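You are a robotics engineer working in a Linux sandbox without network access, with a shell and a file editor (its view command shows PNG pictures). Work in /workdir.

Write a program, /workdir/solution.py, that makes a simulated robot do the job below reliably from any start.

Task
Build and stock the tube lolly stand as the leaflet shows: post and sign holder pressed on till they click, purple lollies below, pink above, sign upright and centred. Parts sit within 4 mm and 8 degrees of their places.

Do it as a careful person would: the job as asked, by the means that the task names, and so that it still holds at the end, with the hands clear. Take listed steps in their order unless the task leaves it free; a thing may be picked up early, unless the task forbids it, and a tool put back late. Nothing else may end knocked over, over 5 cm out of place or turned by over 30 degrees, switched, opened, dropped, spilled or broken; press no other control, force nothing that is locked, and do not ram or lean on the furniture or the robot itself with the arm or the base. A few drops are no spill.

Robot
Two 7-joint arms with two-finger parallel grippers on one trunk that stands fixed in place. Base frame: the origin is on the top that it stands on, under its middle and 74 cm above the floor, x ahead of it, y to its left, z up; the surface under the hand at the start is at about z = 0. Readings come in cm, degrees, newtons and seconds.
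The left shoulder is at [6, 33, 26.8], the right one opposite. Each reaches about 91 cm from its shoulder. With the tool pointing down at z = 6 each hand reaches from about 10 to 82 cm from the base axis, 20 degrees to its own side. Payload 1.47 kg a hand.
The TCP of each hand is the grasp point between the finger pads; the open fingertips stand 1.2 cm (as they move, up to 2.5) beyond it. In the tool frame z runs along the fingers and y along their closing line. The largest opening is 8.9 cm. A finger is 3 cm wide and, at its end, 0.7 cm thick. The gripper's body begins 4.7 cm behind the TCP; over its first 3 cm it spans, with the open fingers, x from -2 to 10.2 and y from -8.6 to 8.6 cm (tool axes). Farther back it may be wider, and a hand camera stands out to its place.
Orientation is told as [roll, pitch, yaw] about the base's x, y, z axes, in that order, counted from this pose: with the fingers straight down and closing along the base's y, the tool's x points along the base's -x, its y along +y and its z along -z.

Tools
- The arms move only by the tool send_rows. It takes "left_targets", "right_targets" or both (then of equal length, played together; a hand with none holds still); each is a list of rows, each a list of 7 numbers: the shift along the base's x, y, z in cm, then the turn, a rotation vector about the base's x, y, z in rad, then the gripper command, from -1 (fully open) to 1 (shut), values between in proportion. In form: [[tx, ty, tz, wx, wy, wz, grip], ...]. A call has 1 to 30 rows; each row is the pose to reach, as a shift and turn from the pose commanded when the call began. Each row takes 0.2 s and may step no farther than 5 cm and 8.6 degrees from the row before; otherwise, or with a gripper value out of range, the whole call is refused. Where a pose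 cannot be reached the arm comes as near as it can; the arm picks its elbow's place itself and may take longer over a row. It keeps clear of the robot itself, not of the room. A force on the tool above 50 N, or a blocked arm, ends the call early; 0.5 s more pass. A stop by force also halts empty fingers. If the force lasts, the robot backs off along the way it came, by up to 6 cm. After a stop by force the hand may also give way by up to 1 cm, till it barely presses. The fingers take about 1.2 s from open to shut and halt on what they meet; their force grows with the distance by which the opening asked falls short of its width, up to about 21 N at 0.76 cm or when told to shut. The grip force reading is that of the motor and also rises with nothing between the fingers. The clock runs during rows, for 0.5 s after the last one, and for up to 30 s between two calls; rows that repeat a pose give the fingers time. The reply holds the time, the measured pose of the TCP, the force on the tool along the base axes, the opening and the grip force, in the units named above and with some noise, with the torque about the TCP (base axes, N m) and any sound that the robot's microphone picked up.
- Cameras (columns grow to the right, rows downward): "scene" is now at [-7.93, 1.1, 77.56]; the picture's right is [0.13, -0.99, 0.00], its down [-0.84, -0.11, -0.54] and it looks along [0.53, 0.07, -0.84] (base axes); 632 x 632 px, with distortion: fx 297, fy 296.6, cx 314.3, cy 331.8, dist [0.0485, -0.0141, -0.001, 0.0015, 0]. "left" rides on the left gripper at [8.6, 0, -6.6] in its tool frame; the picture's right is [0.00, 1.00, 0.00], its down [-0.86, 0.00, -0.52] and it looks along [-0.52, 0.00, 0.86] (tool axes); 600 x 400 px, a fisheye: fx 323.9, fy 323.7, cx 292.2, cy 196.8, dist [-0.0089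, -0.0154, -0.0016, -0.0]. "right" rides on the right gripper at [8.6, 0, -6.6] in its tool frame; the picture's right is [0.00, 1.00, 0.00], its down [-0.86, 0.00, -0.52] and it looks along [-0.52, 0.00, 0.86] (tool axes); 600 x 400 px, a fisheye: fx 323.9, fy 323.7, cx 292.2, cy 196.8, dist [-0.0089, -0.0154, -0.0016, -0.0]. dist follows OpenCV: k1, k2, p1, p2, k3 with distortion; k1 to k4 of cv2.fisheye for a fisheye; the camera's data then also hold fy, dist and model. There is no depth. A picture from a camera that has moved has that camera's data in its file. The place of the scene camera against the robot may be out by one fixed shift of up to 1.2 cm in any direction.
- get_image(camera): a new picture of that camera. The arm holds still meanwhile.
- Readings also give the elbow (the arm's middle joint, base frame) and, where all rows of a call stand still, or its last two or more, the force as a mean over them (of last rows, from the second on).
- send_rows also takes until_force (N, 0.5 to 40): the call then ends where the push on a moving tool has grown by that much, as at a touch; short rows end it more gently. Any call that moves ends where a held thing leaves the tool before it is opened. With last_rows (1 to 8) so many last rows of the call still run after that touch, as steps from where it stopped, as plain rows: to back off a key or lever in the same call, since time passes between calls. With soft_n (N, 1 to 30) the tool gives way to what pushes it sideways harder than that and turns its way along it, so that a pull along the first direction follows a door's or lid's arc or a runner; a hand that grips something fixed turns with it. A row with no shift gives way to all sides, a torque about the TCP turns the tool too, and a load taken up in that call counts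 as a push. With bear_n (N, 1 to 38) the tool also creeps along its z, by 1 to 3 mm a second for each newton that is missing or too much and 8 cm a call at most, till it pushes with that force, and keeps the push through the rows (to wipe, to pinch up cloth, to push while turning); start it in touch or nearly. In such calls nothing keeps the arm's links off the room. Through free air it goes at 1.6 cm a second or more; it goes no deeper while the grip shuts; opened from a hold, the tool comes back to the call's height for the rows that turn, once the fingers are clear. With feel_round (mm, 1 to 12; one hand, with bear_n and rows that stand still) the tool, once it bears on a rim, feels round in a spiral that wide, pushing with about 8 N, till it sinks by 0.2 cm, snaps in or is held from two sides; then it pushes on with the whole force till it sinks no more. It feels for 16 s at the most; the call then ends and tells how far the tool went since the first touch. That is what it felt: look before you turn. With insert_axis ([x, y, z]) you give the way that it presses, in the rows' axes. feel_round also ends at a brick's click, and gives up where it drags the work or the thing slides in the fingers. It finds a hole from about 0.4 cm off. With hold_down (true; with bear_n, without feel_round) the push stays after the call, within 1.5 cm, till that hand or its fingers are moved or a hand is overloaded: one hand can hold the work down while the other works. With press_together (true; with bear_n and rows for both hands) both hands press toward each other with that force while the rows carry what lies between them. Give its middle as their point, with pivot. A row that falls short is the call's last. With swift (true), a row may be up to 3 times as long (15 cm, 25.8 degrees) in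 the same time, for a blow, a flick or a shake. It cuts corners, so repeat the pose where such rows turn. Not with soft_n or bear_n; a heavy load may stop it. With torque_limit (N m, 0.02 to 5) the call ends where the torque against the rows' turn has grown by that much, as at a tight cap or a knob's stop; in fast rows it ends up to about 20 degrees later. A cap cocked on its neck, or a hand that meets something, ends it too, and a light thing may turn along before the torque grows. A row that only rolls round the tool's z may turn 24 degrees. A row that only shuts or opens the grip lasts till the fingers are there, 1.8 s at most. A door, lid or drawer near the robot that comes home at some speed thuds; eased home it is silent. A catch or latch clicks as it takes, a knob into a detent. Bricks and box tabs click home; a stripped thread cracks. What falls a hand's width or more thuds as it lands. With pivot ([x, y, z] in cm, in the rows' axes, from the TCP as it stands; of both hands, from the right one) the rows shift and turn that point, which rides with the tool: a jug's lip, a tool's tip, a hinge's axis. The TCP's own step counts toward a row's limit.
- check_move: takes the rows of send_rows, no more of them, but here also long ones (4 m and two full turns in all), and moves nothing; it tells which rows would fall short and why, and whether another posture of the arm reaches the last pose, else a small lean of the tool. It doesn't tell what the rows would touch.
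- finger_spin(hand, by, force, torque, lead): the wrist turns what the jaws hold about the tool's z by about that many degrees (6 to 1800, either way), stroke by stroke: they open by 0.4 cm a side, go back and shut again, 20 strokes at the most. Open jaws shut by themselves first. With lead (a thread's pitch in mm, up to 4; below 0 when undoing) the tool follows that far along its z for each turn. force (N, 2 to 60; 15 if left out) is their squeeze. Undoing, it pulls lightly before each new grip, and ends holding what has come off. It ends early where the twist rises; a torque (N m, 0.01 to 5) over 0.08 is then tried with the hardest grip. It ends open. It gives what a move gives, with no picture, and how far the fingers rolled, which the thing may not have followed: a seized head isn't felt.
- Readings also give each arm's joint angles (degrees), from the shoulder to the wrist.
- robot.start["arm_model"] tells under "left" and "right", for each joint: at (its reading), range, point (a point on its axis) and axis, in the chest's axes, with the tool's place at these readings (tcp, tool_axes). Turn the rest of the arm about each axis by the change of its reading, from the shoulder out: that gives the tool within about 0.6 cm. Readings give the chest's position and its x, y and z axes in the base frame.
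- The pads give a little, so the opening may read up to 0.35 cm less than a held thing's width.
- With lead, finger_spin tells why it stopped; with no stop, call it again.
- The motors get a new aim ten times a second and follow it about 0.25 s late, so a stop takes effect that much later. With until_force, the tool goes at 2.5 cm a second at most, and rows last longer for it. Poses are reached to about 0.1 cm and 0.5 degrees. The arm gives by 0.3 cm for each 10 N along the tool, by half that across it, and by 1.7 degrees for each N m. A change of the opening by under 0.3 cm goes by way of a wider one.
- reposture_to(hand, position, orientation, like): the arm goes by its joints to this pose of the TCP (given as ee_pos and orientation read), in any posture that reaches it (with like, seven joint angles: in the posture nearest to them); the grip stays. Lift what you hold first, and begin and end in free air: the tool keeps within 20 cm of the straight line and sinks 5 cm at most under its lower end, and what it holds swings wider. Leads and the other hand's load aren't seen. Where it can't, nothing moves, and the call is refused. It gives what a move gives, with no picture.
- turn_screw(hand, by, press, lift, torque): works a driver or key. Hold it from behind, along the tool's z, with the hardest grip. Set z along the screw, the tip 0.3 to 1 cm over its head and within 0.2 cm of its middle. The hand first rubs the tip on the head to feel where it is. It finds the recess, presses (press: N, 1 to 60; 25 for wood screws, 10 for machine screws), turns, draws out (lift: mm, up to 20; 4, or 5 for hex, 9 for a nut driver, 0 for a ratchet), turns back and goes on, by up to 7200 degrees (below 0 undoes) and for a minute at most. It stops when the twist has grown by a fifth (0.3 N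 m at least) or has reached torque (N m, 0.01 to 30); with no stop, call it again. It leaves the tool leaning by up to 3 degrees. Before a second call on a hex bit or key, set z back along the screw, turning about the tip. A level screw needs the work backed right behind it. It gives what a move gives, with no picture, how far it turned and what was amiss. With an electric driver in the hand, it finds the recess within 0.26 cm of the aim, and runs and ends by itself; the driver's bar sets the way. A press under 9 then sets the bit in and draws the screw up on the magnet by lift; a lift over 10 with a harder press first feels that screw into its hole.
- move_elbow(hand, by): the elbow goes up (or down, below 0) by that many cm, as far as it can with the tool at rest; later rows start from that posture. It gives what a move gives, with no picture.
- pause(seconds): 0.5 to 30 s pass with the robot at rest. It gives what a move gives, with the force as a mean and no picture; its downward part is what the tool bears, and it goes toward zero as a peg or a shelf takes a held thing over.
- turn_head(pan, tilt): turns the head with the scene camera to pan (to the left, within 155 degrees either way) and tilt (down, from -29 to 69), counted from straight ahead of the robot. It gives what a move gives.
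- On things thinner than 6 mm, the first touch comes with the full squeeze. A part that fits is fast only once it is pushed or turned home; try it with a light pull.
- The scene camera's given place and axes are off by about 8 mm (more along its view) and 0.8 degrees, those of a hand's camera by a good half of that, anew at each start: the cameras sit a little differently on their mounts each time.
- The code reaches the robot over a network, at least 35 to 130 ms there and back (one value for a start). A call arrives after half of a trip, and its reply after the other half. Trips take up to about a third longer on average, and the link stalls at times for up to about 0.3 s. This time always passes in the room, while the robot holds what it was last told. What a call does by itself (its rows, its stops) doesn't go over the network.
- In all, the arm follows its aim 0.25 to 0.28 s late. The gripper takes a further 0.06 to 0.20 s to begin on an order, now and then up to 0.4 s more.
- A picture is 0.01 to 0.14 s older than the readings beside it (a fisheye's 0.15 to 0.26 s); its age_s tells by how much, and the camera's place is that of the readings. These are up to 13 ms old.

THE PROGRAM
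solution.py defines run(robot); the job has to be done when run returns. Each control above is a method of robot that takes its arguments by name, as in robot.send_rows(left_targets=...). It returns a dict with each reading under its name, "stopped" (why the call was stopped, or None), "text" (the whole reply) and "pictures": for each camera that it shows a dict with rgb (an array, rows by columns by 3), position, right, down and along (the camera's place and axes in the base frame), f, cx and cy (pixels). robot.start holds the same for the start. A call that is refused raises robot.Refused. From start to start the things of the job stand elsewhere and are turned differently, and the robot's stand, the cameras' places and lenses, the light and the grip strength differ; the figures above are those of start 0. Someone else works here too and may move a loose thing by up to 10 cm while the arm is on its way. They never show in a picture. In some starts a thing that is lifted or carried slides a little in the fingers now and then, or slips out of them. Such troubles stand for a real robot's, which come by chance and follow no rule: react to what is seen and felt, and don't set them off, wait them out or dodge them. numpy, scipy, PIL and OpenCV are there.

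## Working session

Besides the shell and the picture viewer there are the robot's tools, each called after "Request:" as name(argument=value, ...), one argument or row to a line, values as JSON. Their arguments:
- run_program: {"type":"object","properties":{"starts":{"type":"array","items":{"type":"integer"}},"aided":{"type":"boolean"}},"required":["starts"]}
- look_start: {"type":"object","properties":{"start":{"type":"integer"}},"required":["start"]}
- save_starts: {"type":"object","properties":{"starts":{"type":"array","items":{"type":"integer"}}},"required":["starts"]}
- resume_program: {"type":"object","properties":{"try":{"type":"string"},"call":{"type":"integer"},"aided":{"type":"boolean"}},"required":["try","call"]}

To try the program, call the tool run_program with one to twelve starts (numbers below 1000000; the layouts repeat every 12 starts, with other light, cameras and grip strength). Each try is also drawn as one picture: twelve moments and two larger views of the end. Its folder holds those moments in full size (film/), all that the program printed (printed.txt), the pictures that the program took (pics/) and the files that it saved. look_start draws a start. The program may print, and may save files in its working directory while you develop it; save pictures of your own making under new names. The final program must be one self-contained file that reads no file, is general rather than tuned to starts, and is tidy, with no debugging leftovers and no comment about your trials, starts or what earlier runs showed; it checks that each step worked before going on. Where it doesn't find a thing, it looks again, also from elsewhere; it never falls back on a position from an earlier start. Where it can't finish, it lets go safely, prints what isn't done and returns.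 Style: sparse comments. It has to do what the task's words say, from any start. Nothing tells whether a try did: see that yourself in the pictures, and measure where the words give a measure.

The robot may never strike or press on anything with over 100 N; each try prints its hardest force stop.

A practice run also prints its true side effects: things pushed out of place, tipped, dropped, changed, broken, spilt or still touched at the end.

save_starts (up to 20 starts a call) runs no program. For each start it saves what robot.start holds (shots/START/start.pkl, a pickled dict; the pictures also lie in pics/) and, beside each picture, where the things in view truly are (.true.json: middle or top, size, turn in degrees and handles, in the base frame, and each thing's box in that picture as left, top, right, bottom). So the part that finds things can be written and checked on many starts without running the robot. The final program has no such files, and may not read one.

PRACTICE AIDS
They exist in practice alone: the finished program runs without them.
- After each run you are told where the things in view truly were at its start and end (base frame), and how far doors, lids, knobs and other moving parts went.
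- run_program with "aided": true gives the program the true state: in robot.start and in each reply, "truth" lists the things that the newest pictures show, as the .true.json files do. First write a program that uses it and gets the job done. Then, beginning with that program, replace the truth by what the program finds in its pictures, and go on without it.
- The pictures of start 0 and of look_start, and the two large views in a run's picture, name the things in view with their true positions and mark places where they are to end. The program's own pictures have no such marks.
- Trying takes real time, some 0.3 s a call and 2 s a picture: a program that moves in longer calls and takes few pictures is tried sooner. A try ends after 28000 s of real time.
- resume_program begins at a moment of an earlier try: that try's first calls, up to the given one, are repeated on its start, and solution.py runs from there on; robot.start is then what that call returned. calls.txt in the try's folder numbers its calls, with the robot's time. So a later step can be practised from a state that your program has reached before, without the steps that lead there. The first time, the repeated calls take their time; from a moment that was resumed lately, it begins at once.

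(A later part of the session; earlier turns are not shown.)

```bash
cd /workdir && cat src/g_job.py; cat dev/rec.py
```

```text
# ---------------------------------------------------------------- the job

# The leaflet's steps: the part, what it goes on, its places there, and how deep it enters.
STEPS = [("purple", "foot", [(*cup, 1.8) for cup in FOOT_CUPS], 1.4),
         ("post", "foot", [(0, 0, 2.0)], 1.8),
         ("tier", "foot", [(0, 0, 12.6)], 4.05),
         ("holder", "tier", [(0, 0, 2.46)], 1.6),
         ("pink", "tier", [(*cup, 0.4) for cup in TIER_CUPS], 1.4),
         ("sign", "tier", [(0, 0, 8.6)], 1.65)]
SNAP_ON = ("post", "holder")

# Views that cover the table: the spot looked at, and the camera's yaw, pitch and distance.
OUTLOOKS = {
    "left": [((24, 38, 0), 180, 5, 46), ((14, 46, 0), -140, 8, 44), ((40, 42, 0), -90, 12, 46), ((46, 16, 5), 20, 0, 46),
             ((38, 8, 0), -90, 5, 48), ((14, 15, 0), -130, 5, 46), ((22, 8, 0), 180, 5, 46)],
    "right": [((22, -32, 0), 180, 5, 46), ((40, -38, 0), -90, 0, 46), ((46, -12, 5), -20, 0, 46), ((36, -8, 0), 90, 5, 48),
              ((14, -16, 0), 165, -8, 50), ((22, -4, 0), 180, 5, 46)]}

# Where to aim, along and across the jaws, when a part has met the rim.
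NUDGES = [(0, 0), (0, 0), (0.2, 0), (-0.2, 0), (0, 0.15), (0, -0.15), (0.4, 0), (-0.4, 0)]


class Seat:
    """A place for a part on another part, its base, or else on the table."""

    def __init__(self, table, kind, base, place, entry):
        self.table, self.kind, self.base, self.place, self.entry = table, kind, base, place, entry

    @property
    def pose(self):
        return self.table.one(self.base).pose @ self.place if self.base else self.place


class Job:
    def __init__(self, robot):
        self.link, self.table, self.calibrated, self.misses = Link(robot), Table(), False, 0
        self.arms = [Arm(self.link, hand, self.table) for hand in HANDS]
        self.arms[0].other, self.arms[1].other = self.arms[::-1]
        self.seats = [Seat(self.table, kind, base, frame(place), entry) for kind, base, places, entry in STEPS for place in places]

    def empty_seats(self):
        return [s for s in self.seats if all(p.seat is not s for p in self.table.parts)]

    def work(self, rounds=14):
        """Look, build, and look again, after a setback as at the end."""
        for _ in range(rounds):
            try:
                self.take_stock(self.survey())
                if not self.empty_seats():
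                    return
                while self.empty_seats():
                    self.fill([s for s in self.empty_seats() if s.kind == self.empty_seats()[0].kind])
            except Setback as why:
                print(f"Looking again, as {why}.")

    # ------------------------------------------------------------ looking

    def survey(self):
        """Pictures of the whole table by each empty hand, from other sides when something was missed before."""
        swing, views = (0, 30, -30, 55, -55)[self.misses % 5], []
        for arm in self.arms:
            arm.park()
        for arm in self.arms:
            if not arm.held:
                for spot, yaw, pitch, distance in OUTLOOKS[arm.hand]:
                    if any(arm.try_travel(viewpoint(spot, y, pitch, distance), 1.0) for y in (yaw + swing, yaw)):
                        views.append(arm.look())
                        views[-1].learn_table()
                arm.park()
        if not self.calibrated:
            self.table.right, self.table.left = table_edge(views, -1) or self.table.right, table_edge(views, 1) or self.table.left
        return views

    def search(self, views):
        return Search(views, (-10, self.table.right), (70, self.table.left))

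    def take_stock(self, views):
        """Confirm each part in its seat or where it was, and search for the rest."""
        table = self.table
        if not self.calibrated:
            self.calibrate_roughly(views)
        search = self.search(views)
        for kind, count in STOCK.items():
            old = [p for p in table.all(kind) if all(p is not arm.held for arm in self.arms)]
            table.parts = [p for p in table.parts if p not in old]
            for part in self.confirmed(search, kind, old):
                if len(table.all(kind)) < count and all(differ(kind, part.pose, p.pose, 1.5, 180) for p in table.all(kind)):
                    table.parts.append(part)
            while len(table.all(kind)) < count and (fit := search.find(kind, table.solids())):
                table.parts.append(Part(kind, fit.pose))
                if kind == "sign" and lean_of(fit.pose) < 1:
                    table.parts = [p for p in table.parts if p.kind != "rest"] + [Part("rest", shifted(fit.pose, -0.6 * UP))]
            if kind == "foot" and old and table.all(kind):
                table.move(old[0], table.one(kind).pose)
        if not self.calibrated:
            self.calibrate_closely(views)

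    def confirmed(self, search, kind, old):
        """The parts of a kind that the views show in seats, or where they last were."""
        others, waiting = self.table.solids(), {s.kind for s in self.empty_seats() if s.kind != kind}
        for seat in self.seats:
            if seat.kind in waiting:
                break
            if seat.kind == kind and self.table.all(seat.base):
                was = next((p for p in old if p.seat is seat), None)
                if was and kind in SNAP_ON:
                    yield was
                    continue
                pose = was.pose if was else seat.pose
                views = search.views_of(kind, pose)
                fit = views and fit_part(views, kind, pose, (0.15, 0.15, 0, 0, 0, 2), (4, 2), others)
                if fit and fit.support > (0.15 if was else 0.35):
                    yield Part(kind, fit.pose, None if kind in SNAP_ON else seat)
                elif was and (not fit or fit.count < 25):
                    yield was
        for part in old:
            if not part.seat and not part.lost:
                views = search.views_of(kind, part.pose)
                fit = views and refit(views, kind, part.pose, others)
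                if fit and fit.support > 0.3:
                    yield Part(kind, fit.pose)
                elif not fit or fit.count < 25:
                    yield part

    def calibrate_roughly(self, views):
        """The round plates of the foot and the tier tell how the cameras sit on their mounts."""
        search, plates = self.search(views), []
        for kind in ("foot", "tier"):
            share = search.share("teal", [s for plate in plates for s in plate.solids()])
            plates += [Part(kind + " plate", pose) for _, pose in search.guesses(kind, share, rests(kind, False), 1)]
        if len(plates) < 2:
            self.misses += 1
            raise Setback("the foot and the tier were not both seen")
        calibrate(views, plates, (14, 8, 4))
        self.table.parts = [p for p in self.table.parts if p.kind != "unseen"]

    def calibrate_closely(self, views):
        foot, views = self.table.one("foot"), list(views)
        for arm in self.arms:
            for yaw in (0, 90, 180, 270):
                wishes = [(abs(swing) / 30 + abs(pitch - 5) / 20 + far / 5, yaw + swing, pitch, 22 + far)
                          for swing in (-30, -15, 0, 15, 30) for pitch in (-10, 5, 20) for far in (0, 5)]
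                if any(arm.try_travel(pose, 1.0) for pose in choose_viewpoint(arm, foot.pose[:3, 3] + 2 * UP, wishes, [foot])):
                    views.append(arm.look())
            arm.park()
        plates = [foot, *self.table.all("tier")]
        calibrate(views, plates, (6, 3, 2), self.table.solids(plates))
        self.calibrated = True

    def sight_base(self, seat, views):
        """Refit what a seat is on. A base that is not where it was is a setback."""
        for kind in dict.fromkeys(["foot"] * (seat.base == "tier") + [seat.base] * bool(seat.base)):
            base = self.table.one(kind)
            fit = fit_part(views, kind, base.pose, (0.25, 0.25, 0, 0, 0, 2), (8, 4, 2), self.table.solids([base]))
            if fit.support > 0.25:
                self.table.move(base, fit.pose)
            elif kind == seat.base and fit.count > 25:
                raise Setback(f"the {kind} is not where it was")

    def sight_hold(self, arm, views):
        """Refit how a part sits in the fingers: it may have slid along the pads or swung between them."""
        part, others = arm.held, self.table.solids([arm.held])
        pads = arm.tool @ frame((0, 0, fingertip(arm.width) - 1.2))

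        def fit_from(slide, swing):
            pose = pads @ frame(rotation=turn("y", swing)) @ inverse(pads) @ part.pose @ frame((0, 0, -slide))
            fit = fit_part(views, part.kind, pose, (0.2, 0.03, 0.3, 0.3, 4, 0.3), (8, 4, 2), others, pads)
            return fit.support - 0.04 * bool(slide or swing), fit.pose

        support, pose = max((fit_from(*start) for start in ((0, 0), (0.5, 0), (1.1, 0), (0, -7), (0, 7))), key=lambda f: f[0])
        if support > 0.2:
            part.pose, arm.hold = pose, inverse(arm.tool) @ pose

    def call_witness(self, arm, seat):
        """The other hand comes to watch from the side, if it can, and best with the base as the background."""
        spot = seat.pose[:3, 3] + (seat.entry + 0.7) * UP
        facing = np.degrees(np.arctan2(arm.tool[1, 1], arm.tool[0, 1]))
        inward = unit(seat.pose[:2, :2] @ -seat.place[:2, 3]) * (seat.kind in LOLLIES)
        wishes = [(abs(wrap(yaw - facing, 180)) / 30 + abs(pitch + 15) / 30 + far / 10 - inward @ turn("z", yaw)[:2, 0],
                   yaw, pitch, 22 + far) for yaw in range(0, 360, 15) for pitch in (0, -15, -25) for far in (0, 6, 12)]
        return any(arm.other.try_travel(pose, 1.0) for pose in choose_viewpoint(arm.other, spot, wishes, [arm.held]))

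    # ------------------------------------------------------------ handling

    def fill(self, seats):
        """Bring one part to one of these seats, or at least a step nearer."""
        kind = seats[0].kind
        arm = next((a for a in self.arms if a.held), None)
        if not arm:
            loose = [p for p in self.table.all(kind) if not p.seat]
            if not loose:
                self.misses += 1
                raise Setback(f"no {kind} part was found")
            grasp = self.plan(loose, seats) or self.plan(loose, self.spare_seats(kind))
            if not grasp:
                raise Setback(f"no way was found to grasp the {kind} part")
            if not self.pick(grasp):
                return
            arm = grasp.arm
        if not (arm.held.kind == kind and self.place(arm, seats) or self.place(arm, self.spare_seats(arm.held.kind))):
            raise Setback(f"the {arm.held.kind} part could not be put down")

    def plan(self, parts, seats):
        grasps = [plan_grasp(self.arms, p, [s.pose for s in seats], self.nearby(p.kind)) for p in parts if seats]
        return min(filter(None, grasps), key=lambda g: g.total, default=None)

    def nearby(self, kind):
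        """What comes between the fingers as a part goes on."""
        return self.table.all("post") if kind == "tier" else []

    def spare_seats(self, kind):
        """Where a part can be put down to be taken anew."""
        homes = {"post": ("block", (-3.5, 0, 0.8), 1.8), "sign": ("rest", (0, 0, 0.6), 1.4)}
        if kind in homes:
            base, place, entry = homes[kind]
            return [Seat(self.table, kind, base, frame(place), entry)] * len(self.table.all(base))
        spots = np.mgrid[20:45:3, -30:40:3, 1:2].reshape(3, -1).T.astype(float)
        room = distance_to(self.table.solids([a.held for a in self.arms]), spots) - SHAPES[kind][0].half[0]
        order = np.argsort(np.linalg.norm(spots - (30, 0, 1), axis=1) / 15 - np.minimum(room, 6))
        return [Seat(self.table, kind, None, upright(*spots[i, :2], 0, 60 * i), 0.0) for i in order[:6] if room[i] > 1.5]

    def pick(self, grasp):
        """False if a closer look shows the part so placed that the grasp has to be planned anew."""
        arm, part = grasp.arm, grasp.part
        aim = grasp.source @ grasp.pose
        arm.other.park()
        arm.open_to(grasp.opening)
        views = []
        if part.kind in ("sign", "post") or lean_of(part.pose) > 1:
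            views = [arm.look() for side in (-6, 6) if arm.try_travel(aim @ frame((0, side, -9)), 1.0)]
        arm.travel(backed(aim, 7))
        views.append(arm.look())
        others = self.table.solids([part])
        fit = (best_spin(views, part.kind, grasp.source, others) if part.kind == "post" else
               refit(views, part.kind, grasp.source, others, 0.5, (16, 8, 4, 2)))
        if fit.support < 0.25 or fit.each[-1] < 0.2 and part.kind != "sign":
            part.lost = True
            raise Setback(f"the {part.kind} part is not where it was")
        part.pose, aim = fit.pose, fit.pose @ grasp.pose
        if np.isinf(pose_costs(arm, [aim], grasp.opening, [part])[0]) and differ(part.kind, fit.pose, grasp.source, 0.3, 4):
            return False

        arm.reach(backed(aim, 4), within=0.15)
        if arm.glide(aim, 0.5, until_force=4):
            arm.glide(backed(aim, 7))
            raise Setback(f"the fingers met something on their way to the {part.kind} part")
        arm.reach(aim, within=0.15)
        arm.shut()
        if abs(arm.width - grasp.width) > 0.4 or arm.width < 0.05:
            width = arm.width
            arm.open_to(grasp.opening)
            arm.glide(backed(aim, 7))
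            raise Setback(f"the fingers shut to {width:.1f} cm on the {part.kind} part")
        planned, seen = inverse(grasp.pose), inverse(arm.tool) @ part.pose
        arm.take(part, shifted(planned, (seen - planned)[:3, 3] * (1, 0, 1)))
        if arm.glide(shifted(arm.tool, 3.5 * UP), 0.5, until_force=10):
            self.let_go(arm)
            raise Setback(f"the {part.kind} part did not come free")
        return True

    def place(self, arm, seats):
        """Put the held part into the seat that suits the hold best. False if none suits or it does not go in."""
        part = arm.held
        choices = [(*best_turn(arm, part.kind, [s.pose], inverse(arm.hold), arm.width + 0.8, [part, *self.nearby(part.kind)]), s)
                   for s in seats]
        cost, pose, seat = min(choices, key=lambda c: c[0], default=(np.inf, None, None))
        if np.isinf(cost):
            return False
        likeness = inverse(seat.pose) @ pose

        def aim(height):
            return shifted(seat.pose @ likeness @ inverse(arm.hold), height * UP)

        arm.travel(aim(seat.entry + 2.0))
        watchers = [arm] + [arm.other] * self.call_witness(arm, seat)
        for nudge in NUDGES:
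            for _ in range(3):
                before = aim(0) @ arm.hold, arm.hold
                views = [a.look() for a in watchers]
                self.sight_base(seat, views)
                self.sight_hold(arm, views)
                self.approach(arm, aim(seat.entry + 0.6) @ frame((*nudge, 0)))
                if gap(before[0], aim(0) @ arm.hold)[0] < 0.3 and gap(before[1], arm.hold)[0] < 0.3:
                    break
            if self.push_home(arm, seat):
                break
            arm.glide(shifted(arm.tool, (seat.pose[2, 3] + seat.entry + 1.0 - part.pose[2, 3]) * UP), 0.5)
        else:
            return False
        self.let_go(arm)
        part.pose, part.seat = seat.pose @ likeness, seat if seat in self.seats else None
        if part.kind not in SNAP_ON:
            views = [a.look() for a in watchers]
            fit = fit_part(views, part.kind, part.pose, (0.2, 0.2, 0, 0, 0, 3), (6, 3, 2), self.table.solids([part]))
            if fit.support < 0.2:
                raise Setback(f"the {part.kind} part does not show in its place")
            part.pose = fit.pose
        return True

    @staticmethod
    def approach(arm, goal):
        """Bring the held part's lower end to where this tool pose would have it."""
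        for _ in range(4):
            miss = (goal @ arm.hold)[:3, 3] - arm.held.pose[:3, 3]
            if np.linalg.norm(miss[:2]) < 0.04 and abs(miss[2]) < 0.2 and gap(arm.tool, goal)[1] < 0.8:
                return
            if stopped := arm.glide(goal, 0.6, **({"until_force": 4} if miss[2] < -0.5 else {})):
                raise Setback(f"the {arm.held.kind} part met something: {stopped}")

    def push_home(self, arm, seat):
        """Lower the part till it touches and, if it has entered, press it home."""
        part, snaps = arm.held, self.link.snaps
        snap_on = part.kind in SNAP_ON and seat in self.seats

        def height():
            return part.pose[2, 3] - seat.pose[2, 3]

        def home():
            return self.link.snaps > snaps if snap_on else height() < 0.25

        touched = arm.glide(shifted(arm.tool, -(height() + 1.2) * UP), 0.2, until_force=3)
        if not touched or height() > max(seat.entry - 0.55, 0.4):
            return False
        for force in (14, 22, 30) if snap_on else (6, 12):
            if not home():
                arm.glide(shifted(arm.tool, -(max(height(), 0) + 1.0 + force / 30) * UP), 0.1, until_force=force)
        if snap_on and not home() and height() < 0.3:
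            return bool(arm.glide(shifted(arm.tool, 0.6 * UP), 0.1, until_force=2.5))
        return home()

    @staticmethod
    def let_go(arm):
        arm.open_to(arm.width + (0.6 if arm.held.kind == "tier" else 0.9))
        arm.reach(backed(arm.tool, 6), 1.5, 0.5)

    def finish(self):
        """Leave nothing in the fingers and the hands clear, and tell what is not done."""
        for arm in self.arms:
            try:
                if arm.held:
                    self.place(arm, self.spare_seats(arm.held.kind))
                arm.park()
            except Setback as why:
                print(f"Could not clear the {arm.hand} hand, as {why}.")
        left = [seat.kind for seat in self.empty_seats()]
        print("Not done: " + ", ".join(left) if left else "The stand is built and stocked.")


def run(robot):
    job = Job(robot)
    job.work()
    job.finish()


# ---- development recorder
import pickle as _pk, traceback as _tb
np.set_printoptions(precision=2,suppress=True,linewidth=200)
_KN={'foot':'weighted stand foot','tier':'upper tier','sign':'stand sign','post':'stand post','holder':'sign holder','purple':'purple tube lolly','pink':'pink tube lolly','leaflet':'leaflet','tray':'lolly tray','block':'parts block','rest':'sign rest'}
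_HT={'foot':1.9,'tier':1.2,'sign':4.5,'post':7.35,'holder':3.9,'purple':4,'pink':4,'tray':1.1,'block':1.3,'rest':1}
_OUT=[];_LIMIT=900
def _say(*a): _OUT.append('%4d '%(len(REC.log)-1)+' '.join(str(x) for x in a))
def _err(kind,pose,last=2):
    c=apply(pose,(9.65,0,13.3) if kind=='leaflet' else (0,0,_HT[kind]))
    T=[t for tr in REC.truths[:-last-1:-1] for t in tr if _KN[kind] in t['name']]
    if not T: return str(c)
    t=min(T,key=lambda t:np.linalg.norm(c-t['centre']))
    return 'err'+str(np.r_[c-t['centre'],0 if kind in LOLLIES else wrap(yaw_of(pose)-t['yaw']+(90 if kind=='leaflet' else 0),90 if kind=='tray' else 180),lean_of(pose)-t['tilt']])
class _Rec:
    def __init__(s, robot):
        s._r=robot; s.start=robot.start; s.Refused=robot.Refused; s.log=[('start',{},robot.start)]; s.truths=[];s.fits=[];s.marks=[]
    def __getattr__(s,name):
        f=getattr(s._r,name)
        def call(**k):
            if len(s.log)>_LIMIT: raise RuntimeError('call limit')
            try: r=f(**k)
            except s.Refused as e:
                s.log.append((name,k,str(e))); _say('  [refused %s: %s]'%(name,str(e)[:200])); raise
            s.log.append((name,k,r))
            if name=='get_image': s.truths.append(r.get('truth') or [])
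            extra=[l for l in r['text'].split('\n') if not l.startswith(('left','right','chest','head','clock','taken','truth'))]
            extra=[l for l in extra if 'as much as was asked' not in l]
            if extra: _say('  [%s %s]'%(name,extra))
            return r
        return call
_fit_part=fit_part
def fit_part(views,kind,*a,**k):
    f=_fit_part(views,kind,*a,**k);REC.fits.append((kind,f.support,np.array(f.each),f.count,f.pose));del REC.fits[:-30];return f
def _last(kind,pose):
    F=[f for f in REC.fits if f[0]==kind and np.allclose(f[4],pose)] or [f for f in REC.fits if f[0]==kind]
    return 'sup %s n%d'%(F[-1][2],F[-1][3]) if F else ''
def _wrap(cls,name,after,before=None):
    raw=cls.__dict__[name];f=raw.__func__ if isinstance(raw,staticmethod) else raw
    def g(*a,**k):
        b=before(*a,**k) if before else None
        try: r=f(*a,**k)
        except Setback as e: _say('  !',name,e);raise
        after(r,b,*a,**k);return r
    setattr(cls,name,staticmethod(g) if isinstance(raw,staticmethod) else g)
def _mark(j,tag): REC.marks.append((len(REC.log)-1,tag,[(p.kind,p.pose,bool(p.seat),p.lost) for p in j.table.parts],{a.hand:(a.camera.mount,a.held and (a.held.kind,a.hold)) for a in j.arms}))
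def _stock(r,b,j,views):
    _mark(j,'stock')
    _say('STOCK',len(views),'views; edges',j.table.right,j.table.left,[np.r_[a.camera.mount[:3,3],np.degrees(rotvec(a.camera.mount[:3,:3]))] for a in j.arms] if not b else '')
    for p in j.table.parts:
        e=_err(p.kind,p.pose,len(views)+8)
        if not e.startswith('err') or np.abs(np.array(e[4:-1].split(),float)*(1,1,1,.06,.06)).max()>(1.2 if p.kind=='leaflet' else .25) or lean_of(p.pose)>3: _say('     ',p.kind,'seated'*bool(p.seat),p.pose[:3,3],'lean %.0f'%lean_of(p.pose),e)
    _say('      missing',[k for k,n in STOCK.items() if len(j.table.all(k))<n],'empty',len(j.empty_seats()))
_wrap(Job,'take_stock',_stock,lambda j,v:j.calibrated)
def _pick0(j,g): _say('PICK',g.kind,g.arm.hand,g.source[:3,3],'lean %.0f cost %.1f pitch %.0f'%(lean_of(g.source),g.total,lean_of(g.pose@frame(rotation=TOOL_DOWN))))
def _pick1(r,b,j,g): _mark(j,'picked');_say('   picked',r,'w',g.arm.width)
_wrap(Job,'pick',_pick1,_pick0)
def _shut(a):
    F=REC.fits[-1];F=max([f for f in REC.fits[-9:] if f[0]=='post'],key=lambda f:f[1]) if F[0]=='post' else F
    _say('   hover',_err(F[0],F[4],3),'sup',F[2],'n',F[3])
_wrap(Arm,'shut',lambda *a:None,_shut)
def _base(r,b,j,seat,views):
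    if seat.base: p=j.table.one(seat.base);_say('   base',_err(p.kind,p.pose),_last(p.kind,p.pose),'moved %.2f'%gap(b,p.pose)[0])
_wrap(Job,'sight_base',_base,lambda j,s,v:s.base and j.table.one(s.base).pose)
def _hold(r,b,j,a,views):
    _mark(j,'hold');d=a.hold@inverse(b)
    _say('   hold',_err(a.held.kind,a.held.pose),_last(a.held.kind,a.held.pose),'tip moved',(a.hold-b)[:3,3],'swing %.1f'%np.degrees(rotvec(d[:3,:3])[1]))
_wrap(Job,'sight_hold',_hold,lambda j,a,v:a.hold)
_wrap(Job,'push_home',lambda r,b,j,a,s:_say('   push',r,'off',(a.held.pose-s.pose)[:3,3],'F',a.reading('contact_force')))
def _place(r,b,j,a,s): _mark(j,'placed');_say('   placed',r,'seat'*bool(b.seat),_err(b.kind,b.pose),_last(b.kind,b.pose))
_wrap(Job,'place',_place,lambda j,a,s:a.held)
_wrap(Job,'call_witness',lambda r,b,j,a,s:r or _say('   no witness'))
_run=run
def run(robot):
    global REC
    REC=_Rec(robot); t=time.time(); c=time.process_time()
    try: _run(REC)
    except Exception: _say(_tb.format_exc());print(_tb.format_exc().strip().split('\n')[-1])
    finally:
        if type(robot).__name__!='Replay':
            open('dev.txt','w').write('\n'.join(_OUT)+'\n')
            for n,k,r in REC.log:
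                for p in (r.get('pictures') or {}).values() if isinstance(r,dict) else (): p.pop('rgb',None)
            _pk.dump(REC.log,open('log.pkl','wb'));_pk.dump(REC.marks,open('marks.pkl','wb'))
        print('calls %d, real %.0f s, cpu %.0f s'%(len(REC.log),time.time()-t,time.process_time()-c))
```

```bash
cd /workdir && cat dev/lib.py dev/calls.py dev/fake.py /tmp/t1.py; cat tabl.py; ls runs; ls /tmp/*.pkl
```

```text
import glob,pickle,time,os
for _f in sorted(glob.glob('/workdir/src/*.py'),key=lambda f:f.replace('a_','a0')): exec(compile(open(_f).read(),_f,'exec'))
np.set_printoptions(precision=2,suppress=True,linewidth=170)
def tool_of(st,h): return frame(st[h+'_ee_pos'],Rotation.from_euler('xyz',st[h+'_orientation'],degrees=True).as_matrix()@TOOL_DOWN)
COLS=[cylinder(5,0,31,None,6,y) for y in (-33,33)]
def loadlog(path):
    log=pickle.load(open('/workdir/runs/'+path+'/log.pkl','rb'));F=iter(picfiles(path))
    for n,k,r in log:
        if n=='get_image' and 'rgb' not in r['pictures'][k['camera']]: r['pictures'][k['camera']]['rgb']=cv2.imread(next(F))[...,::-1].copy()
    return log
def logviews(path,cams=None,learn=True):
    log=loadlog(path);out=[];last=log[0][2]
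    cams=cams or {h:Camera() for h in HANDS}
    for i,(n,k,r) in enumerate(log):
        if isinstance(r,dict) and 'clock' in r: last=r
        if n=='get_image':
            h=k['camera'];T=tool_of(last,h)
            v=View(r['pictures'][h],cams[h],finger_solids(T,last[h+'_width'])+COLS+TRUNK);v.hand=h;v.truth=r.get('truth');v.call=i;v.state=last;v.tool=T;out.append(v)
            if learn and len(out)<=13: v.learn_table()
    return out
KN={'foot':'weighted stand foot','tier':'upper tier','sign':'stand sign','post':'stand post','holder':'sign holder','purple':'purple tube lolly','pink':'pink tube lolly','leaflet':'leaflet','tray':'lolly tray','block':'parts block','rest':'sign rest'}
HT={'foot':1.9,'tier':1.2,'sign':4.5,'post':7.35,'holder':3.9,'purple':4,'pink':4,'tray':1.1,'block':1.3,'rest':1}
def centre(kind,pose): return apply(pose,(9.65,0,13.3) if kind=='leaflet' else (0,0,HT[kind]))
def truths(V,kind):
    T={}
    for v in V:
        for t in v.truth or []:
            if KN[kind] in t['name']: T[tuple(t['centre'])]=t
    return list(T.values())
def err(V,kind,pose):
    c=centre(kind,pose);T=truths(V,kind)
    if not T: return None
    t=min(T,key=lambda t:np.linalg.norm(c-t['centre']))
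    return np.r_[c-t['centre'],0 if kind in('purple','pink') else wrap(yaw_of(pose)-t['yaw']+(90 if kind=='leaflet' else 0),90 if kind=='tray' else 180),lean_of(pose)-t['tilt']]
def bgr(v,gain=1.4): return np.ascontiguousarray((255*(v.rgb[...,::-1]/255.)**(1/gain)).astype(np.uint8))
def tile(ims,cols,out):
    H=max(i.shape[0] for i in ims);W=max(i.shape[1] for i in ims)
    ims=[np.pad(i,((0,H-i.shape[0]),(0,W-i.shape[1]),(0,0))) for i in ims]
    while len(ims)%cols: ims.append(ims[0]*0)
    cv2.imwrite('/workdir/pics/'+out,np.vstack([np.hstack(ims[i:i+cols]) for i in range(0,len(ims),cols)]))
def draw(v,kind,pose,others=(),size=380,pad=12,gain=1.4,marks=True):
    e=Edges(v,kind,pose,2,others);pts=e.expected if len(e.expected) else v.project(pose[:3,3])[None]
    c=(pts.max(0)+pts.min(0))/2;r=(pts.max(0)-pts.min(0)).max()/2+pad;s=size/(2*r)
    M=np.array([[-s,0,size/2+s*c[0]],[0,-s,size/2+s*c[1]]]);im=cv2.warpAffine(bgr(v,gain),M,(size,size),flags=cv2.INTER_CUBIC)
    if marks:
      for p,f,w,o in zip(e.expected,e.found,e.weight,e.outline):
        P=lambda p:tuple(int(x) for x in np.round((M@np.r_[p,1])*16))
        cv2.circle(im,P(p),20,((0,255,0) if o else (255,255,0)) if w>.3 else (0,0,255),-1,cv2.LINE_AA,4)
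        if w>.3: cv2.line(im,P(p),P(f),(255,0,255),1,cv2.LINE_AA,4)
    return im
def ortho(v,o,ex,ey,w,h,s=40,grid=1.,gain=1.5):
    a=np.arange(w[0]*s,w[1]*s)/s;b=np.arange(h[1]*s,h[0]*s,-1)/s
    P=np.array(o,float)+a[None,:,None]*np.array(ex,float)+b[:,None,None]*np.array(ey,float)
    uv=v.project(P).astype(np.float32);im=cv2.remap(bgr(v,gain),uv[...,0],uv[...,1],cv2.INTER_CUBIC);ov=im.copy()
    for x in np.arange(np.ceil(w[0]/grid)*grid,w[1],grid):
        u=int(round((x-w[0])*s));cv2.line(ov,(u,0),(u,im.shape[0]),(255,0,0),1);[cv2.putText(i,'%g'%x,(u+1,10),0,.35,(0,255,255)) for i in (im,ov)]
    for y in np.arange(np.ceil(h[0]/grid)*grid,h[1],grid):
        u=int(round((h[1]-y)*s));cv2.line(ov,(0,u),(im.shape[1],u),(255,0,0),1);[cv2.putText(i,'%g'%y,(0,u-1),0,.35,(0,255,255)) for i in (im,ov)]
    return cv2.addWeighted(im,.75,ov,.25,0)
def cams_of(m):
    cams={h:Camera() for h in HANDS}
    for h,x in zip(HANDS,np.reshape(m,(2,6))): cams[h].mount=twist(x)
    return cams
def mv(c): return np.r_[c.mount[:3,3],np.degrees(rotvec(c.mount[:3,:3]))]
def tagged(run,cams):
    V={v.call:v for v in logviews(run,cams,learn=False)};D={}
    for i,t,h,hold in pickle.load(open('/workdir/runs/%s/tags.pkl'%run,'rb')):
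        V[i].hold=hold;D.setdefault(t,V[i])
    return D
def picfiles(run): return sorted([f for f in glob.glob('/workdir/runs/%s/pics/*.png'%run) if not os.path.basename(f).startswith('000_')],key=lambda f:int(os.path.basename(f).split('_')[0]))
def readpic(f):
    import json
    p=json.load(open(f[:-4]+'.json'));p['rgb']=cv2.imread(f)[...,::-1].copy();return p
def rawsheet(run,idx,cols=4,scale=.55,out='a.png'):
    F=picfiles(run);ims=[]
    for i in idx:
        im=cv2.resize((255*(cv2.imread(F[i])/255.)**(1/1.3)).astype(np.uint8),None,fx=scale,fy=scale,interpolation=cv2.INTER_AREA);cv2.putText(im,'%d %s'%(i,os.path.basename(F[i])[:-4]),(3,14),0,.45,(0,255,255));ims.append(im)
    tile(ims,cols,out)
def state_at(run,call,log=None):
    """views and table as the program had them at the first mark from this call on"""
    marks=pickle.load(open('/workdir/runs/%s/marks.pkl'%run,'rb'));m=next(m for m in marks if m[0]>=call)
    T=Table();T.parts=[Part(k,p) for k,p,s,l in m[2] if not l];cams={h:Camera() for h in HANDS}
    for h in HANDS: cams[h].mount=m[3][h][0]
    return m,T,cams
def runviews(run,cams,lo=0,hi=10**9):
    log=pickle.load(open('/workdir/runs/'+run+'/log.pkl','rb'));F=iter(picfiles(run));out=[];last=log[0][2];n0=0
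    class L: state=last
    T=Table();A={h:Arm(L,h,T) for h in HANDS};A['left'].other,A['right'].other=A['right'],A['left'];time.sleep=lambda s:None
    for i,(n,k,r) in enumerate(log):
        if isinstance(r,dict) and 'clock' in r: L.state=r
        if n=='get_image':
            f=next(F);n0+=1;h=k['camera']
            if n0>13 and not lo<=i<=hi: continue
            r['pictures'][h]['rgb']=cv2.imread(f)[...,::-1].copy();L.call=lambda *a,**k:r;A[h].camera=cams[h];v=A[h].look()
            v.hand=h;v.truth=r.get('truth');v.call=i;v.state=L.state;v.tool=A[h].tool
            if n0<=13: v.learn_table()
            if lo<=i<=hi: out.append(v)
    return out
import pickle,numpy as np,sys
log=pickle.load(open('/workdir/runs/%s/log.pkl'%sys.argv[1],'rb'))
for i in range(int(sys.argv[2]),int(sys.argv[3])):
    n,k,r=log[i];h=k.get('hand') or k.get('camera') or [x for x in ('left','right') if x+'_targets' in k][0]
    a={a:np.round(b,1).tolist() for a,b in k.items() if a in('position','orientation','like','until_force')}
    if n=='send_rows': a['rows']=(len(k[h+'_targets']),np.round(k[h+'_targets'][-1],2).tolist())
    print(i,n[:6],h,a,r if isinstance(r,str) else (r[h+'_ee_pos'],r[h+'_joint angles'] if 'q' in sys.argv else r[h+'_contact_force'],r[h+'_width'],(r['stopped'] or '')[:30]) if h+'_ee_pos' in r else '')
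import json,pickle
def truth_parts(s):
    V=logviews('006_start%d'%s,learn=False);T={}
    for v in V:
        for t in v.truth or []: T[(t['name'],tuple(t['centre']))]=t
    for c in ['scene','left','right']:
        for t in json.load(open(f'/workdir/shots/{s}/pics/000_{c}.true.json'))['things']: T[(t['name'],tuple(t['centre']))]=t
    out=[]
    for t in T.values():
        k=[k for k in KN if KN[k] in t['name']]
        if not k: continue
        k=k[0];c=np.array(t['centre'])
        if k=='leaflet': P=upright(c[0]-9.65,c[1],0,t['yaw']+90)
        else:
            P=upright(*c,t['yaw'])
            if t['tilt']>30: P=LYING[s](c)
            P=P@frame((0,0,-HT[k]))
        out.append(Part(k,P))
    return out
LYING={1:lambda c:frame(c,turn('z',176)@turn('x',-92)),7:lambda c:frame(c,turn('z',-58)@turn('y',-81))}
class Fake:
    class Refused(Exception): pass
    def __init__(s,n):
        s.start=pickle.load(open('/workdir/shots/%d/start.pkl'%n,'rb'));s.C={h:Chain(s.start,h) for h in HANDS};s.st=dict(s.start);s.calls=0
    def put(s,h,q):
        P=s.C[h].forward(q)[0];s.st=dict(s.st);s.st.update({h+'_joint angles':list(q),h+'_ee_pos':P[:3,3],h+'_orientation':Rotation.from_matrix(P[:3,:3]@TOOL_DOWN).as_euler('xyz',degrees=True),'text':'','stopped':None})
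    def send_rows(s,**k):
        s.calls+=1
        for h in HANDS:
            if h+'_targets' in k:
                P=tool_of(s.st,h);q=np.array(s.st[h+'_joint angles'],float)
                for r in k[h+'_targets']:
                    q=s.C[h].solve([frame(P[:3,3]+r[:3],cv2.Rodrigues(np.array(r[3:6]))[0]@P[:3,:3])],q)[0][0]
                s.put(h,q)
                s.st[h+'_width']=max((1-r[6])*4.45,getattr(s,'w',0))
        return s.st
    def reposture_to(s,hand,position,orientation,like):
        s.calls+=1;s.put(hand,np.array(like));return s.st
exec(open('/workdir/dev/lib.py').read());exec(open('/workdir/dev/fake.py').read())
import sys
for s in map(int,sys.argv[1:]):
    R=Fake(s);L=Link(R);T=Table();T.parts=truth_parts(s)
    A=[Arm(L,h,T) for h in HANDS];A[0].other,A[1].other=A[1],A[0]
    foot=T.all('foot')[0];t0=time.time();print('--',s,[k for k in KN if not T.all(k)])
    for a in A: a.travel(a.rest)
    def do(part,goals,support):
        t=time.time();g=plan_grasp(A,part,goals,support)
        if g is None: print('  NO PLAN',part.kind,part.pose[:3,3]);part.pose=goals[0];return
        a=g.arm;tp=time.time()-t;P=g.source@g.pose;R.w=0
        try:
            a.open_to(g.opening);a.travel(backed(P,6));a.reach(P);part.pose=g.source;a.held=part;a.hold=inverse(g.pose);a.held_width=g.width;R.w=g.width;a.grip=1
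            a.reach(shifted(P,3*UP))
            c,goal=best_turn(a,part.kind,goals,g.pose,g.width+.8,[part,*support]);Q=goal@g.pose
            a.travel(shifted(Q,(5 if part.kind=='tier' else 3)*UP));a.reach(Q);R.w=0;a.open_to(g.width+.8);a.reach(backed(Q,4));a.travel(a.rest)
        except Setback as e: print('  SETBACK',e,a.tool[:3,3],a.joints,a.held and 1);part.pose=goals[0];a.held=None;R.put(a.hand,a.chain.solve([a.rest])[0][0])
        if g.total>4 or len(sys.argv)<3: print('  %s %s %s cost %.1f pitch %.0f w %.1f  t %.1f %.1f'%(part.kind,g.source[:3,3],a.hand,g.total,lean_of(g.pose@frame(rotation=TOOL_DOWN)),g.width,tp,time.time()-t))
    for p,c in zip(T.all('purple'),FOOT_CUPS): do(p,[foot.pose@frame((*c,1.8))],[])
    do(T.all('post')[0],[foot.pose@frame((0,0,2))],[])
    do(T.all('tier')[0],[foot.pose@frame((0,0,12.7))],T.all('post'))
    do(T.all('holder')[0],[foot.pose@frame((0,0,15.1))],[])
    for p,c in zip(T.all('pink'),TIER_CUPS): do(p,[foot.pose@frame((*c,13.1))],[])
    do(T.all('sign')[0],[foot.pose@frame((0,0,21.3))],[])
    print('  total %.0f s, calls %d'%(time.time()-t0,R.calls))
import json,sys
for s in sys.argv[1:]:
    T={}
    for c in ['scene','left','right']:
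        for t in json.load(open(f'shots/{s}/pics/000_{c}.true.json'))['things']:
            T[(t['name'],tuple(t['centre']))]=t
    print('---',s)
    for k,t in sorted(T.items()): print('  ',t['name'],t['centre'],t['size'],t['yaw'],t['tilt'],t['foot_top_z'], {a:b for a,b in t.items() if a not in ('name','centre','size','yaw','tilt','foot_top_z','box')} or '')
002_start1
003_start0
004_start0
005_start0
006_start0
006_start1
006_start10
006_start11
006_start2
006_start3
006_start4
006_start5
006_start6
006_start7
006_start8
006_start9
007_start0
008_start0
009_start0
010_start0
011_start0
011_start3
012_start0
013_start0
013_start1
013_start3
013_start9
/tmp/cal0.pkl
/tmp/cal1.pkl
/tmp/cal10.pkl
/tmp/cal11.pkl
/tmp/cal2.pkl
/tmp/cal3.pkl
/tmp/cal4.pkl
/tmp/cal5.pkl
/tmp/cal6.pkl
/tmp/cal7.pkl
/tmp/cal8.pkl
/tmp/cal9.pkl
```

```bash
cd /workdir && cut -c1-190 runs/013_start3/dev.txt | head -120
```

```text
  72 STOCK 13 views; edges -57.5 61.5 [array([-0.38, -0.16, -0.05, -0.16,  0.37, -0.05]), array([-0.34, -0.22,  0.64, -0.29, -0.16,  0.12])]
  72       holder  [14.27 -4.82  0.  ] lean 0 err[-0.03 -0.02  0.   -7.19  0.  ]
  72       missing [] empty 12
  72 PICK purple left [33.8  19.57  0.  ] lean 0 cost 0.2 pitch 0
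  79    hover err[ 0.07 -0.01  0.    0.    0.  ] sup [0.73] n 89
  82    picked True w 2.11
  88    base err[0.01 0.01 0.   0.14 0.  ] sup [0.7  0.64] n1196 moved 0.01
  88    hold err[-0.1  -0.01 -0.04  0.    0.76] sup [0.87 0.  ] n60 tip moved [-0.14  0.07  0.06] swing -0.8
  93    push False off [ 0.05 -0.02  1.17] F [ 0.  -0.7 -0.3]
  96    base err[ 0.01 -0.    0.    0.13  0.  ] sup [0.69 0.67] n1176 moved 0.01
  96    hold err[-0.05 -0.05 -0.09  0.   -0.69] sup [0.84 0.24] n79 tip moved [ 0.04 -0.02  0.  ] swing 0.2
 101    push False off [-0.04 -0.2   1.28] F [0.3 0.  0.3]
 104    base err[-0.    0.01  0.    0.14  0.  ] sup [0.68 0.67] n1185 moved 0.02
 104    hold err[-0.08  0.04 -0.04  0.   -0.76] sup [0.88 0.35] n82 tip moved [-0.01  0.02 -0.03] swing -0.2
 109    push False off [ 0.17 -0.1   1.34] F [-0.1  0.3 -0.3]
 112    base err[-0.    0.02  0.    0.14  0.  ] sup [0.67 0.65] n1182 moved 0.01
 112    hold err[-0.1  -0.01 -0.08  0.   -0.74] sup [0.87 0.27] n83 tip moved [-0.06  0.    0.06] swing -0.0
 117    push True off [-0.16  0.06 -0.09] F [ 0.1 -0.2  0.2]
 121    placed True seat err[-0.03 -0.04  0.    0.    0.  ] sup [0.88 0.6 ] n163
 121 PICK purple left [54.34 40.07  0.  ] lean 0 cost 0.5 pitch 0
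 127    hover err[-0.03  0.05  0.    0.    0.  ] sup [0.92] n 89
 130    picked True w 2.15
 137    base err[-0.   -0.01  0.    0.16  0.  ] sup [0.73 0.58] n913 moved 0.03
 137    hold err[ 0.06 -0.09  0.08  0.    0.96] sup [0.83 0.91] n130 tip moved [-0.04  0.03 -0.08] swing -0.9
 142    push True off [ 0.07 -0.07  0.09] F [ 0.6 -0.6 -0.3]
 146    placed True seat err[ 0.01 -0.01  0.    0.    0.  ] sup [0.82 0.86] n186
 146 PICK purple left [31.74 32.21  0.4 ] lean 0 cost 0.7 pitch 0
 154    hover err[ 0.01 -0.05 -0.    0.    0.  ] sup [0.9] n 89
 157    picked True w 2.12
 163    base err[-0.01 -0.02  0.   -0.02  0.  ] sup [0.68 0.59] n832 moved 0.01
 163    hold err[-0.06  0.01 -0.03  0.    0.95] sup [0.95 0.11] n102 tip moved [-0.19  0.06  0.05] swing -1.0
 168    push False off [-0.02  0.09  1.06] F [-1.   0.   0.1]
 171    base err[ 0.   -0.03  0.    0.02  0.  ] sup [0.66 0.58] n787 moved 0.01
 171    hold err[-0.04  0.05 -0.08  0.    0.29] sup [0.94 0.48] n109 tip moved [ 0.   -0.03  0.  ] swing -0.4
 176    push False off [ 0.07 -0.02  1.17] F [0.3 0.1 0.6]
 179    base err[0.   0.   0.   0.09 0.  ] sup [0.66 0.58] n778 moved 0.03
 179    hold err[-0.06  0.02 -0.05  0.   -0.65] sup [0.92 0.6 ] n110 tip moved [-0.  0. -0.] swing -0.2
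 181    push False off [ 0.09 -0.09  1.25] F [-0.3  0.8 -0.3]
 184    base err[-0.   -0.02  0.    0.1   0.  ] sup [0.67 0.58] n784 moved 0.03
 184    hold err[-0.05  0.01 -0.08  0.    0.37] sup [0.92 0.38] n109 tip moved [-0.04  0.02  0.02] swing -0.0
 189    push True off [-0.17  0.06 -0.05] F [1.  0.3 0.3]
 193    placed True seat err[ 0.01 -0.06  0.    0.    0.  ] sup [0.83 0.87] n175
 193 PICK purple right [15.2  13.28  0.  ] lean 0 cost 2.4 pitch 0
 201    hover err[ 0.   -0.04  0.    0.    0.  ] sup [0.9] n 89
 204    picked True w 2.17
 210    base err[-0.02  0.02  0.    0.57  0.  ] sup [0.54 0.54] n701 moved 0.05
 210    hold err[-0.02 -0.01  0.07  0.    0.26] sup [0.72 0.87] n76 tip moved [-0.03  0.03 -0.08] swing -1.4
 213    push True off [0.1  0.02 0.08] F [ 0.4 -0.3  1.8]
 217    placed True seat err[-0.02 -0.05  0.    0.    0.  ] sup [0.82 0.77] n176
 217 PICK post left [21.79  6.49  0.8 ] lean 0 cost 0.2 pitch 0
 228    hover err[ 0.03  0.   -0.05 -0.17  0.  ] sup [0.56 0.55 0.59] n 432
 231    picked True w 0.84
 239    base err[ 0.01 -0.05  0.   -0.2   0.  ] sup [0.65 0.47] n644 moved 0.08
 239    hold err[ 0.03 -0.01  0.1   0.4   0.09] sup [0.54 0.61] n178 tip moved [ 0.09  0.04 -0.17] swing 0.2
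 244    push False off [ 0.04 -0.05  1.65] F [ 0.   0.  -1.1]
 247    base err[ 0.   -0.04  0.   -0.13  0.  ] sup [0.64 0.44] n622 moved 0.01
 247    hold err[-0.02 -0.03 -0.29  0.37  0.89] sup [0.49 0.51] n179 tip moved [ 0.07 -0.02  0.47] swing 0.7
 250    base err[-0.   -0.05  0.   -0.08  0.  ] sup [0.66 0.42] n625 moved 0.02
 250    hold err[-0.03 -0.04 -0.41 -0.11  0.66] sup [0.53 0.41] n196 tip moved [0.22 0.01 0.12] swing 1.6
 255   [send_rows ['heard: snap']]
 255    push True off [ 0.06  0.08 -0.44] F [0.7 2.5 1.3]
 257    placed True seat err[-0.   -0.05 -2.75 -0.08 -1.  ] sup [0.34 0.1 ] n184
 257 PICK tier left [17.4  23.24  0.  ] lean 0 cost 4.9 pitch 30
 267    hover err[0.04 0.02 0.   0.24 0.  ] sup [0.75] n 593
 270    picked True w 1.98
 276    base err[ 0.08 -0.03  0.   -0.33  0.  ] sup [0.66 0.42] n433 moved 0.08
 276    hold err[-0.05 -0.01  0.01 -0.09  0.24] sup [0.54 0.54] n858 tip moved [ 0.03  0.01 -0.04] swing 0.4
 279    push False off [ 0.06 -0.03  3.9 ] F [-0.8  0.8 -0.1]
 282    base err[ 0.02 -0.01  0.    0.14  0.  ] sup [0.6  0.47] n434 moved 0.05
 282    hold err[-0.01  0.01  0.03  0.35  0.32] sup [0.55 0.57] n843 tip moved [ 0.02 -0.    0.03] swing -0.1
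 286    push True off [0.01 0.01 0.02] F [-0.5  0.  -0.2]
 290    placed True seat err[ 0.01  0.02 -0.    0.15  0.  ] sup [0.71 0.58] n899
 290 PICK holder left [14.27 -4.82  0.  ] lean 0 cost 1.4 pitch 0
 296    hover err[-0.07 -0.02  0.   -0.1   0.  ] sup [0.56] n 147
 299    picked True w 1.43
 306    base err[ 0.03  0.06 -0.    0.01  0.  ] sup [0.66 0.57] n896 moved 0.04
 306    hold err[ 0.05 -0.07  0.09 -0.73  0.38] sup [0.53 0.48] n230 tip moved [-0.03 -0.   -0.04] swing -0.0
 311    push False off [-0.   -0.08  1.08] F [ 0.2  0.  -0.1]
 314    base err[ 0.02  0.07 -0.    0.08  0.  ] sup [0.66 0.57] n888 moved 0.01
 314    hold err[ 0.04 -0.01  0.03 -0.25  0.45] sup [0.55 0.49] n230 tip moved [ 0.07  0.   -0.  ] swing 1.4
 320   [send_rows ['heard: snap']]
 320    push True off [ 0.16 -0.18  0.05] F [-0.3  0.2  0.3]
 322    placed True seat err[ 0.12 -0.03 -2.54  0.08 -1.  ] sup [0.54 0.49] n229
 322 PICK pink right [ 33.56 -16.03   0.  ] lean 0 cost 1.1 pitch 0
 332    hover err[-0.07 -0.    0.    0.    0.  ] sup [0.9] n 89
 335    picked True w 2.17
 341    base err[-0.    0.01 -0.    0.16  0.  ] sup [0.55 0.47] n637 moved 0.06
 341    hold err[-0.21 -0.11 -0.11  0.    1.4 ] sup [0.83 0.  ] n39 tip moved [-0.43  0.06  0.12] swing -2.7
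 347    base err[ 0.    0.01 -0.    0.26  0.  ] sup [0.58 0.46] n776 moved 0.00
 347    hold err[ 0.01 -0.05  0.03  0.   -2.33] sup [0.61 0.58] n38 tip moved [ 0.29  0.02 -0.14] swing 0.6
 353    base err[-0.01  0.   -0.    0.15  0.  ] sup [0.57 0.47] n765 moved 0.02
 353    hold err[ 0.06 -0.11 -0.03  0.   -1.29] sup [0.32 0.65] n55 tip moved [ 0.05  0.02 -0.02] swing 0.9
 355    push False off [0.14 0.   1.16] F [-0.5 -0.4 -0.4]
 358    base err[-0.08  0.01 -0.   -0.32  0.  ] sup [0.58 0.47] n773 moved 0.04
 358    hold err[-0.04 -0.08 -0.06  0.   -0.55] sup [0.42 0.5 ] n62 tip moved [-0.03  0.03  0.09] swing 0.1
 363    push True off [-0.01  0.04 -0.08] F [-0.6  0.3 -1.1]
 367    placed True seat err[-0.04 -0.06  0.    0.    0.  ] sup [0.7  0.77] n115
 367 PICK pink right [ 45.45 -28.96   0.  ] lean 0 cost 1.5 pitch 0
 375    hover err[-0.03 -0.03  0.    0.    0.  ] sup [0.91] n 89
 378    picked True w 2.17
 384    base err[-0.02  0.03 -0.    0.62  0.  ] sup [0.54 0.52] n694 moved 0.05
 384    hold err[ 0.   -0.07  0.02  0.   -0.13] sup [0.78 0.52] n99 tip moved [-0.01  0.08 -0.09] swing -0.9
 387    push True off [ 0.07 -0.01  0.04] F [-0.2  1.1  0.6]
 391    placed True seat err[-0.04  0.01  0.    0.   -1.  ] sup [0.73 0.73] n176
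 391 PICK pink right [ 37.31 -10.12   0.  ] lean 0 cost 2.3 pitch 0
 400    hover err[0.01 0.02 0.   0.   0.  ] sup [0.87] n 89
 403    picked True w 2.13
 409    base err[-0.03 -0.01 -0.    0.31 -1.  ] sup [0.35 0.44] n638 moved 0.04
 409    hold err[-0.11 -0.11 -0.2   0.    0.62] sup [0.93 0.02] n102 tip moved [-0.21  0.06  0.14] swing -0.5
 411    push True off [-0.11  0.09 -0.16] F [0.  0.7 1.8]
 415    placed True seat err[ 0.03 -0.07  0.    0.    0.  ] sup [0.76 0.8 ] n177
 415 PICK pink right [ 49.91 -23.34   0.  ] lean 0 cost 2.5 pitch 0
 423    hover err[-0.05  0.06  0.    0.    0.  ] sup [0.83] n 91
 426    picked True w 2.13
 433    base err[ 0.02  0.05 -0.    1.37  0.  ] sup [0.33 0.42] n507 moved 0.07
 433    hold err[-0.02 -0.   -0.09  0.   -0.58] sup [0.63 0.5 ] n49 tip moved [0.01 0.02 0.08] swing 0.6
 438    push True off [ 0.08  0.18 -0.09] F [-0.7 -0.1  0.7]
 442    placed True seat err[-0.06 -0.03  0.    0.    0.  ] sup [0.71 0.76] n117
 442 PICK sign left [ 16.1  -14.72   0.6 ] lean 0 cost 2.1 pitch 0
 451   [refused reposture_to: it found no way there; nothing moved]
```

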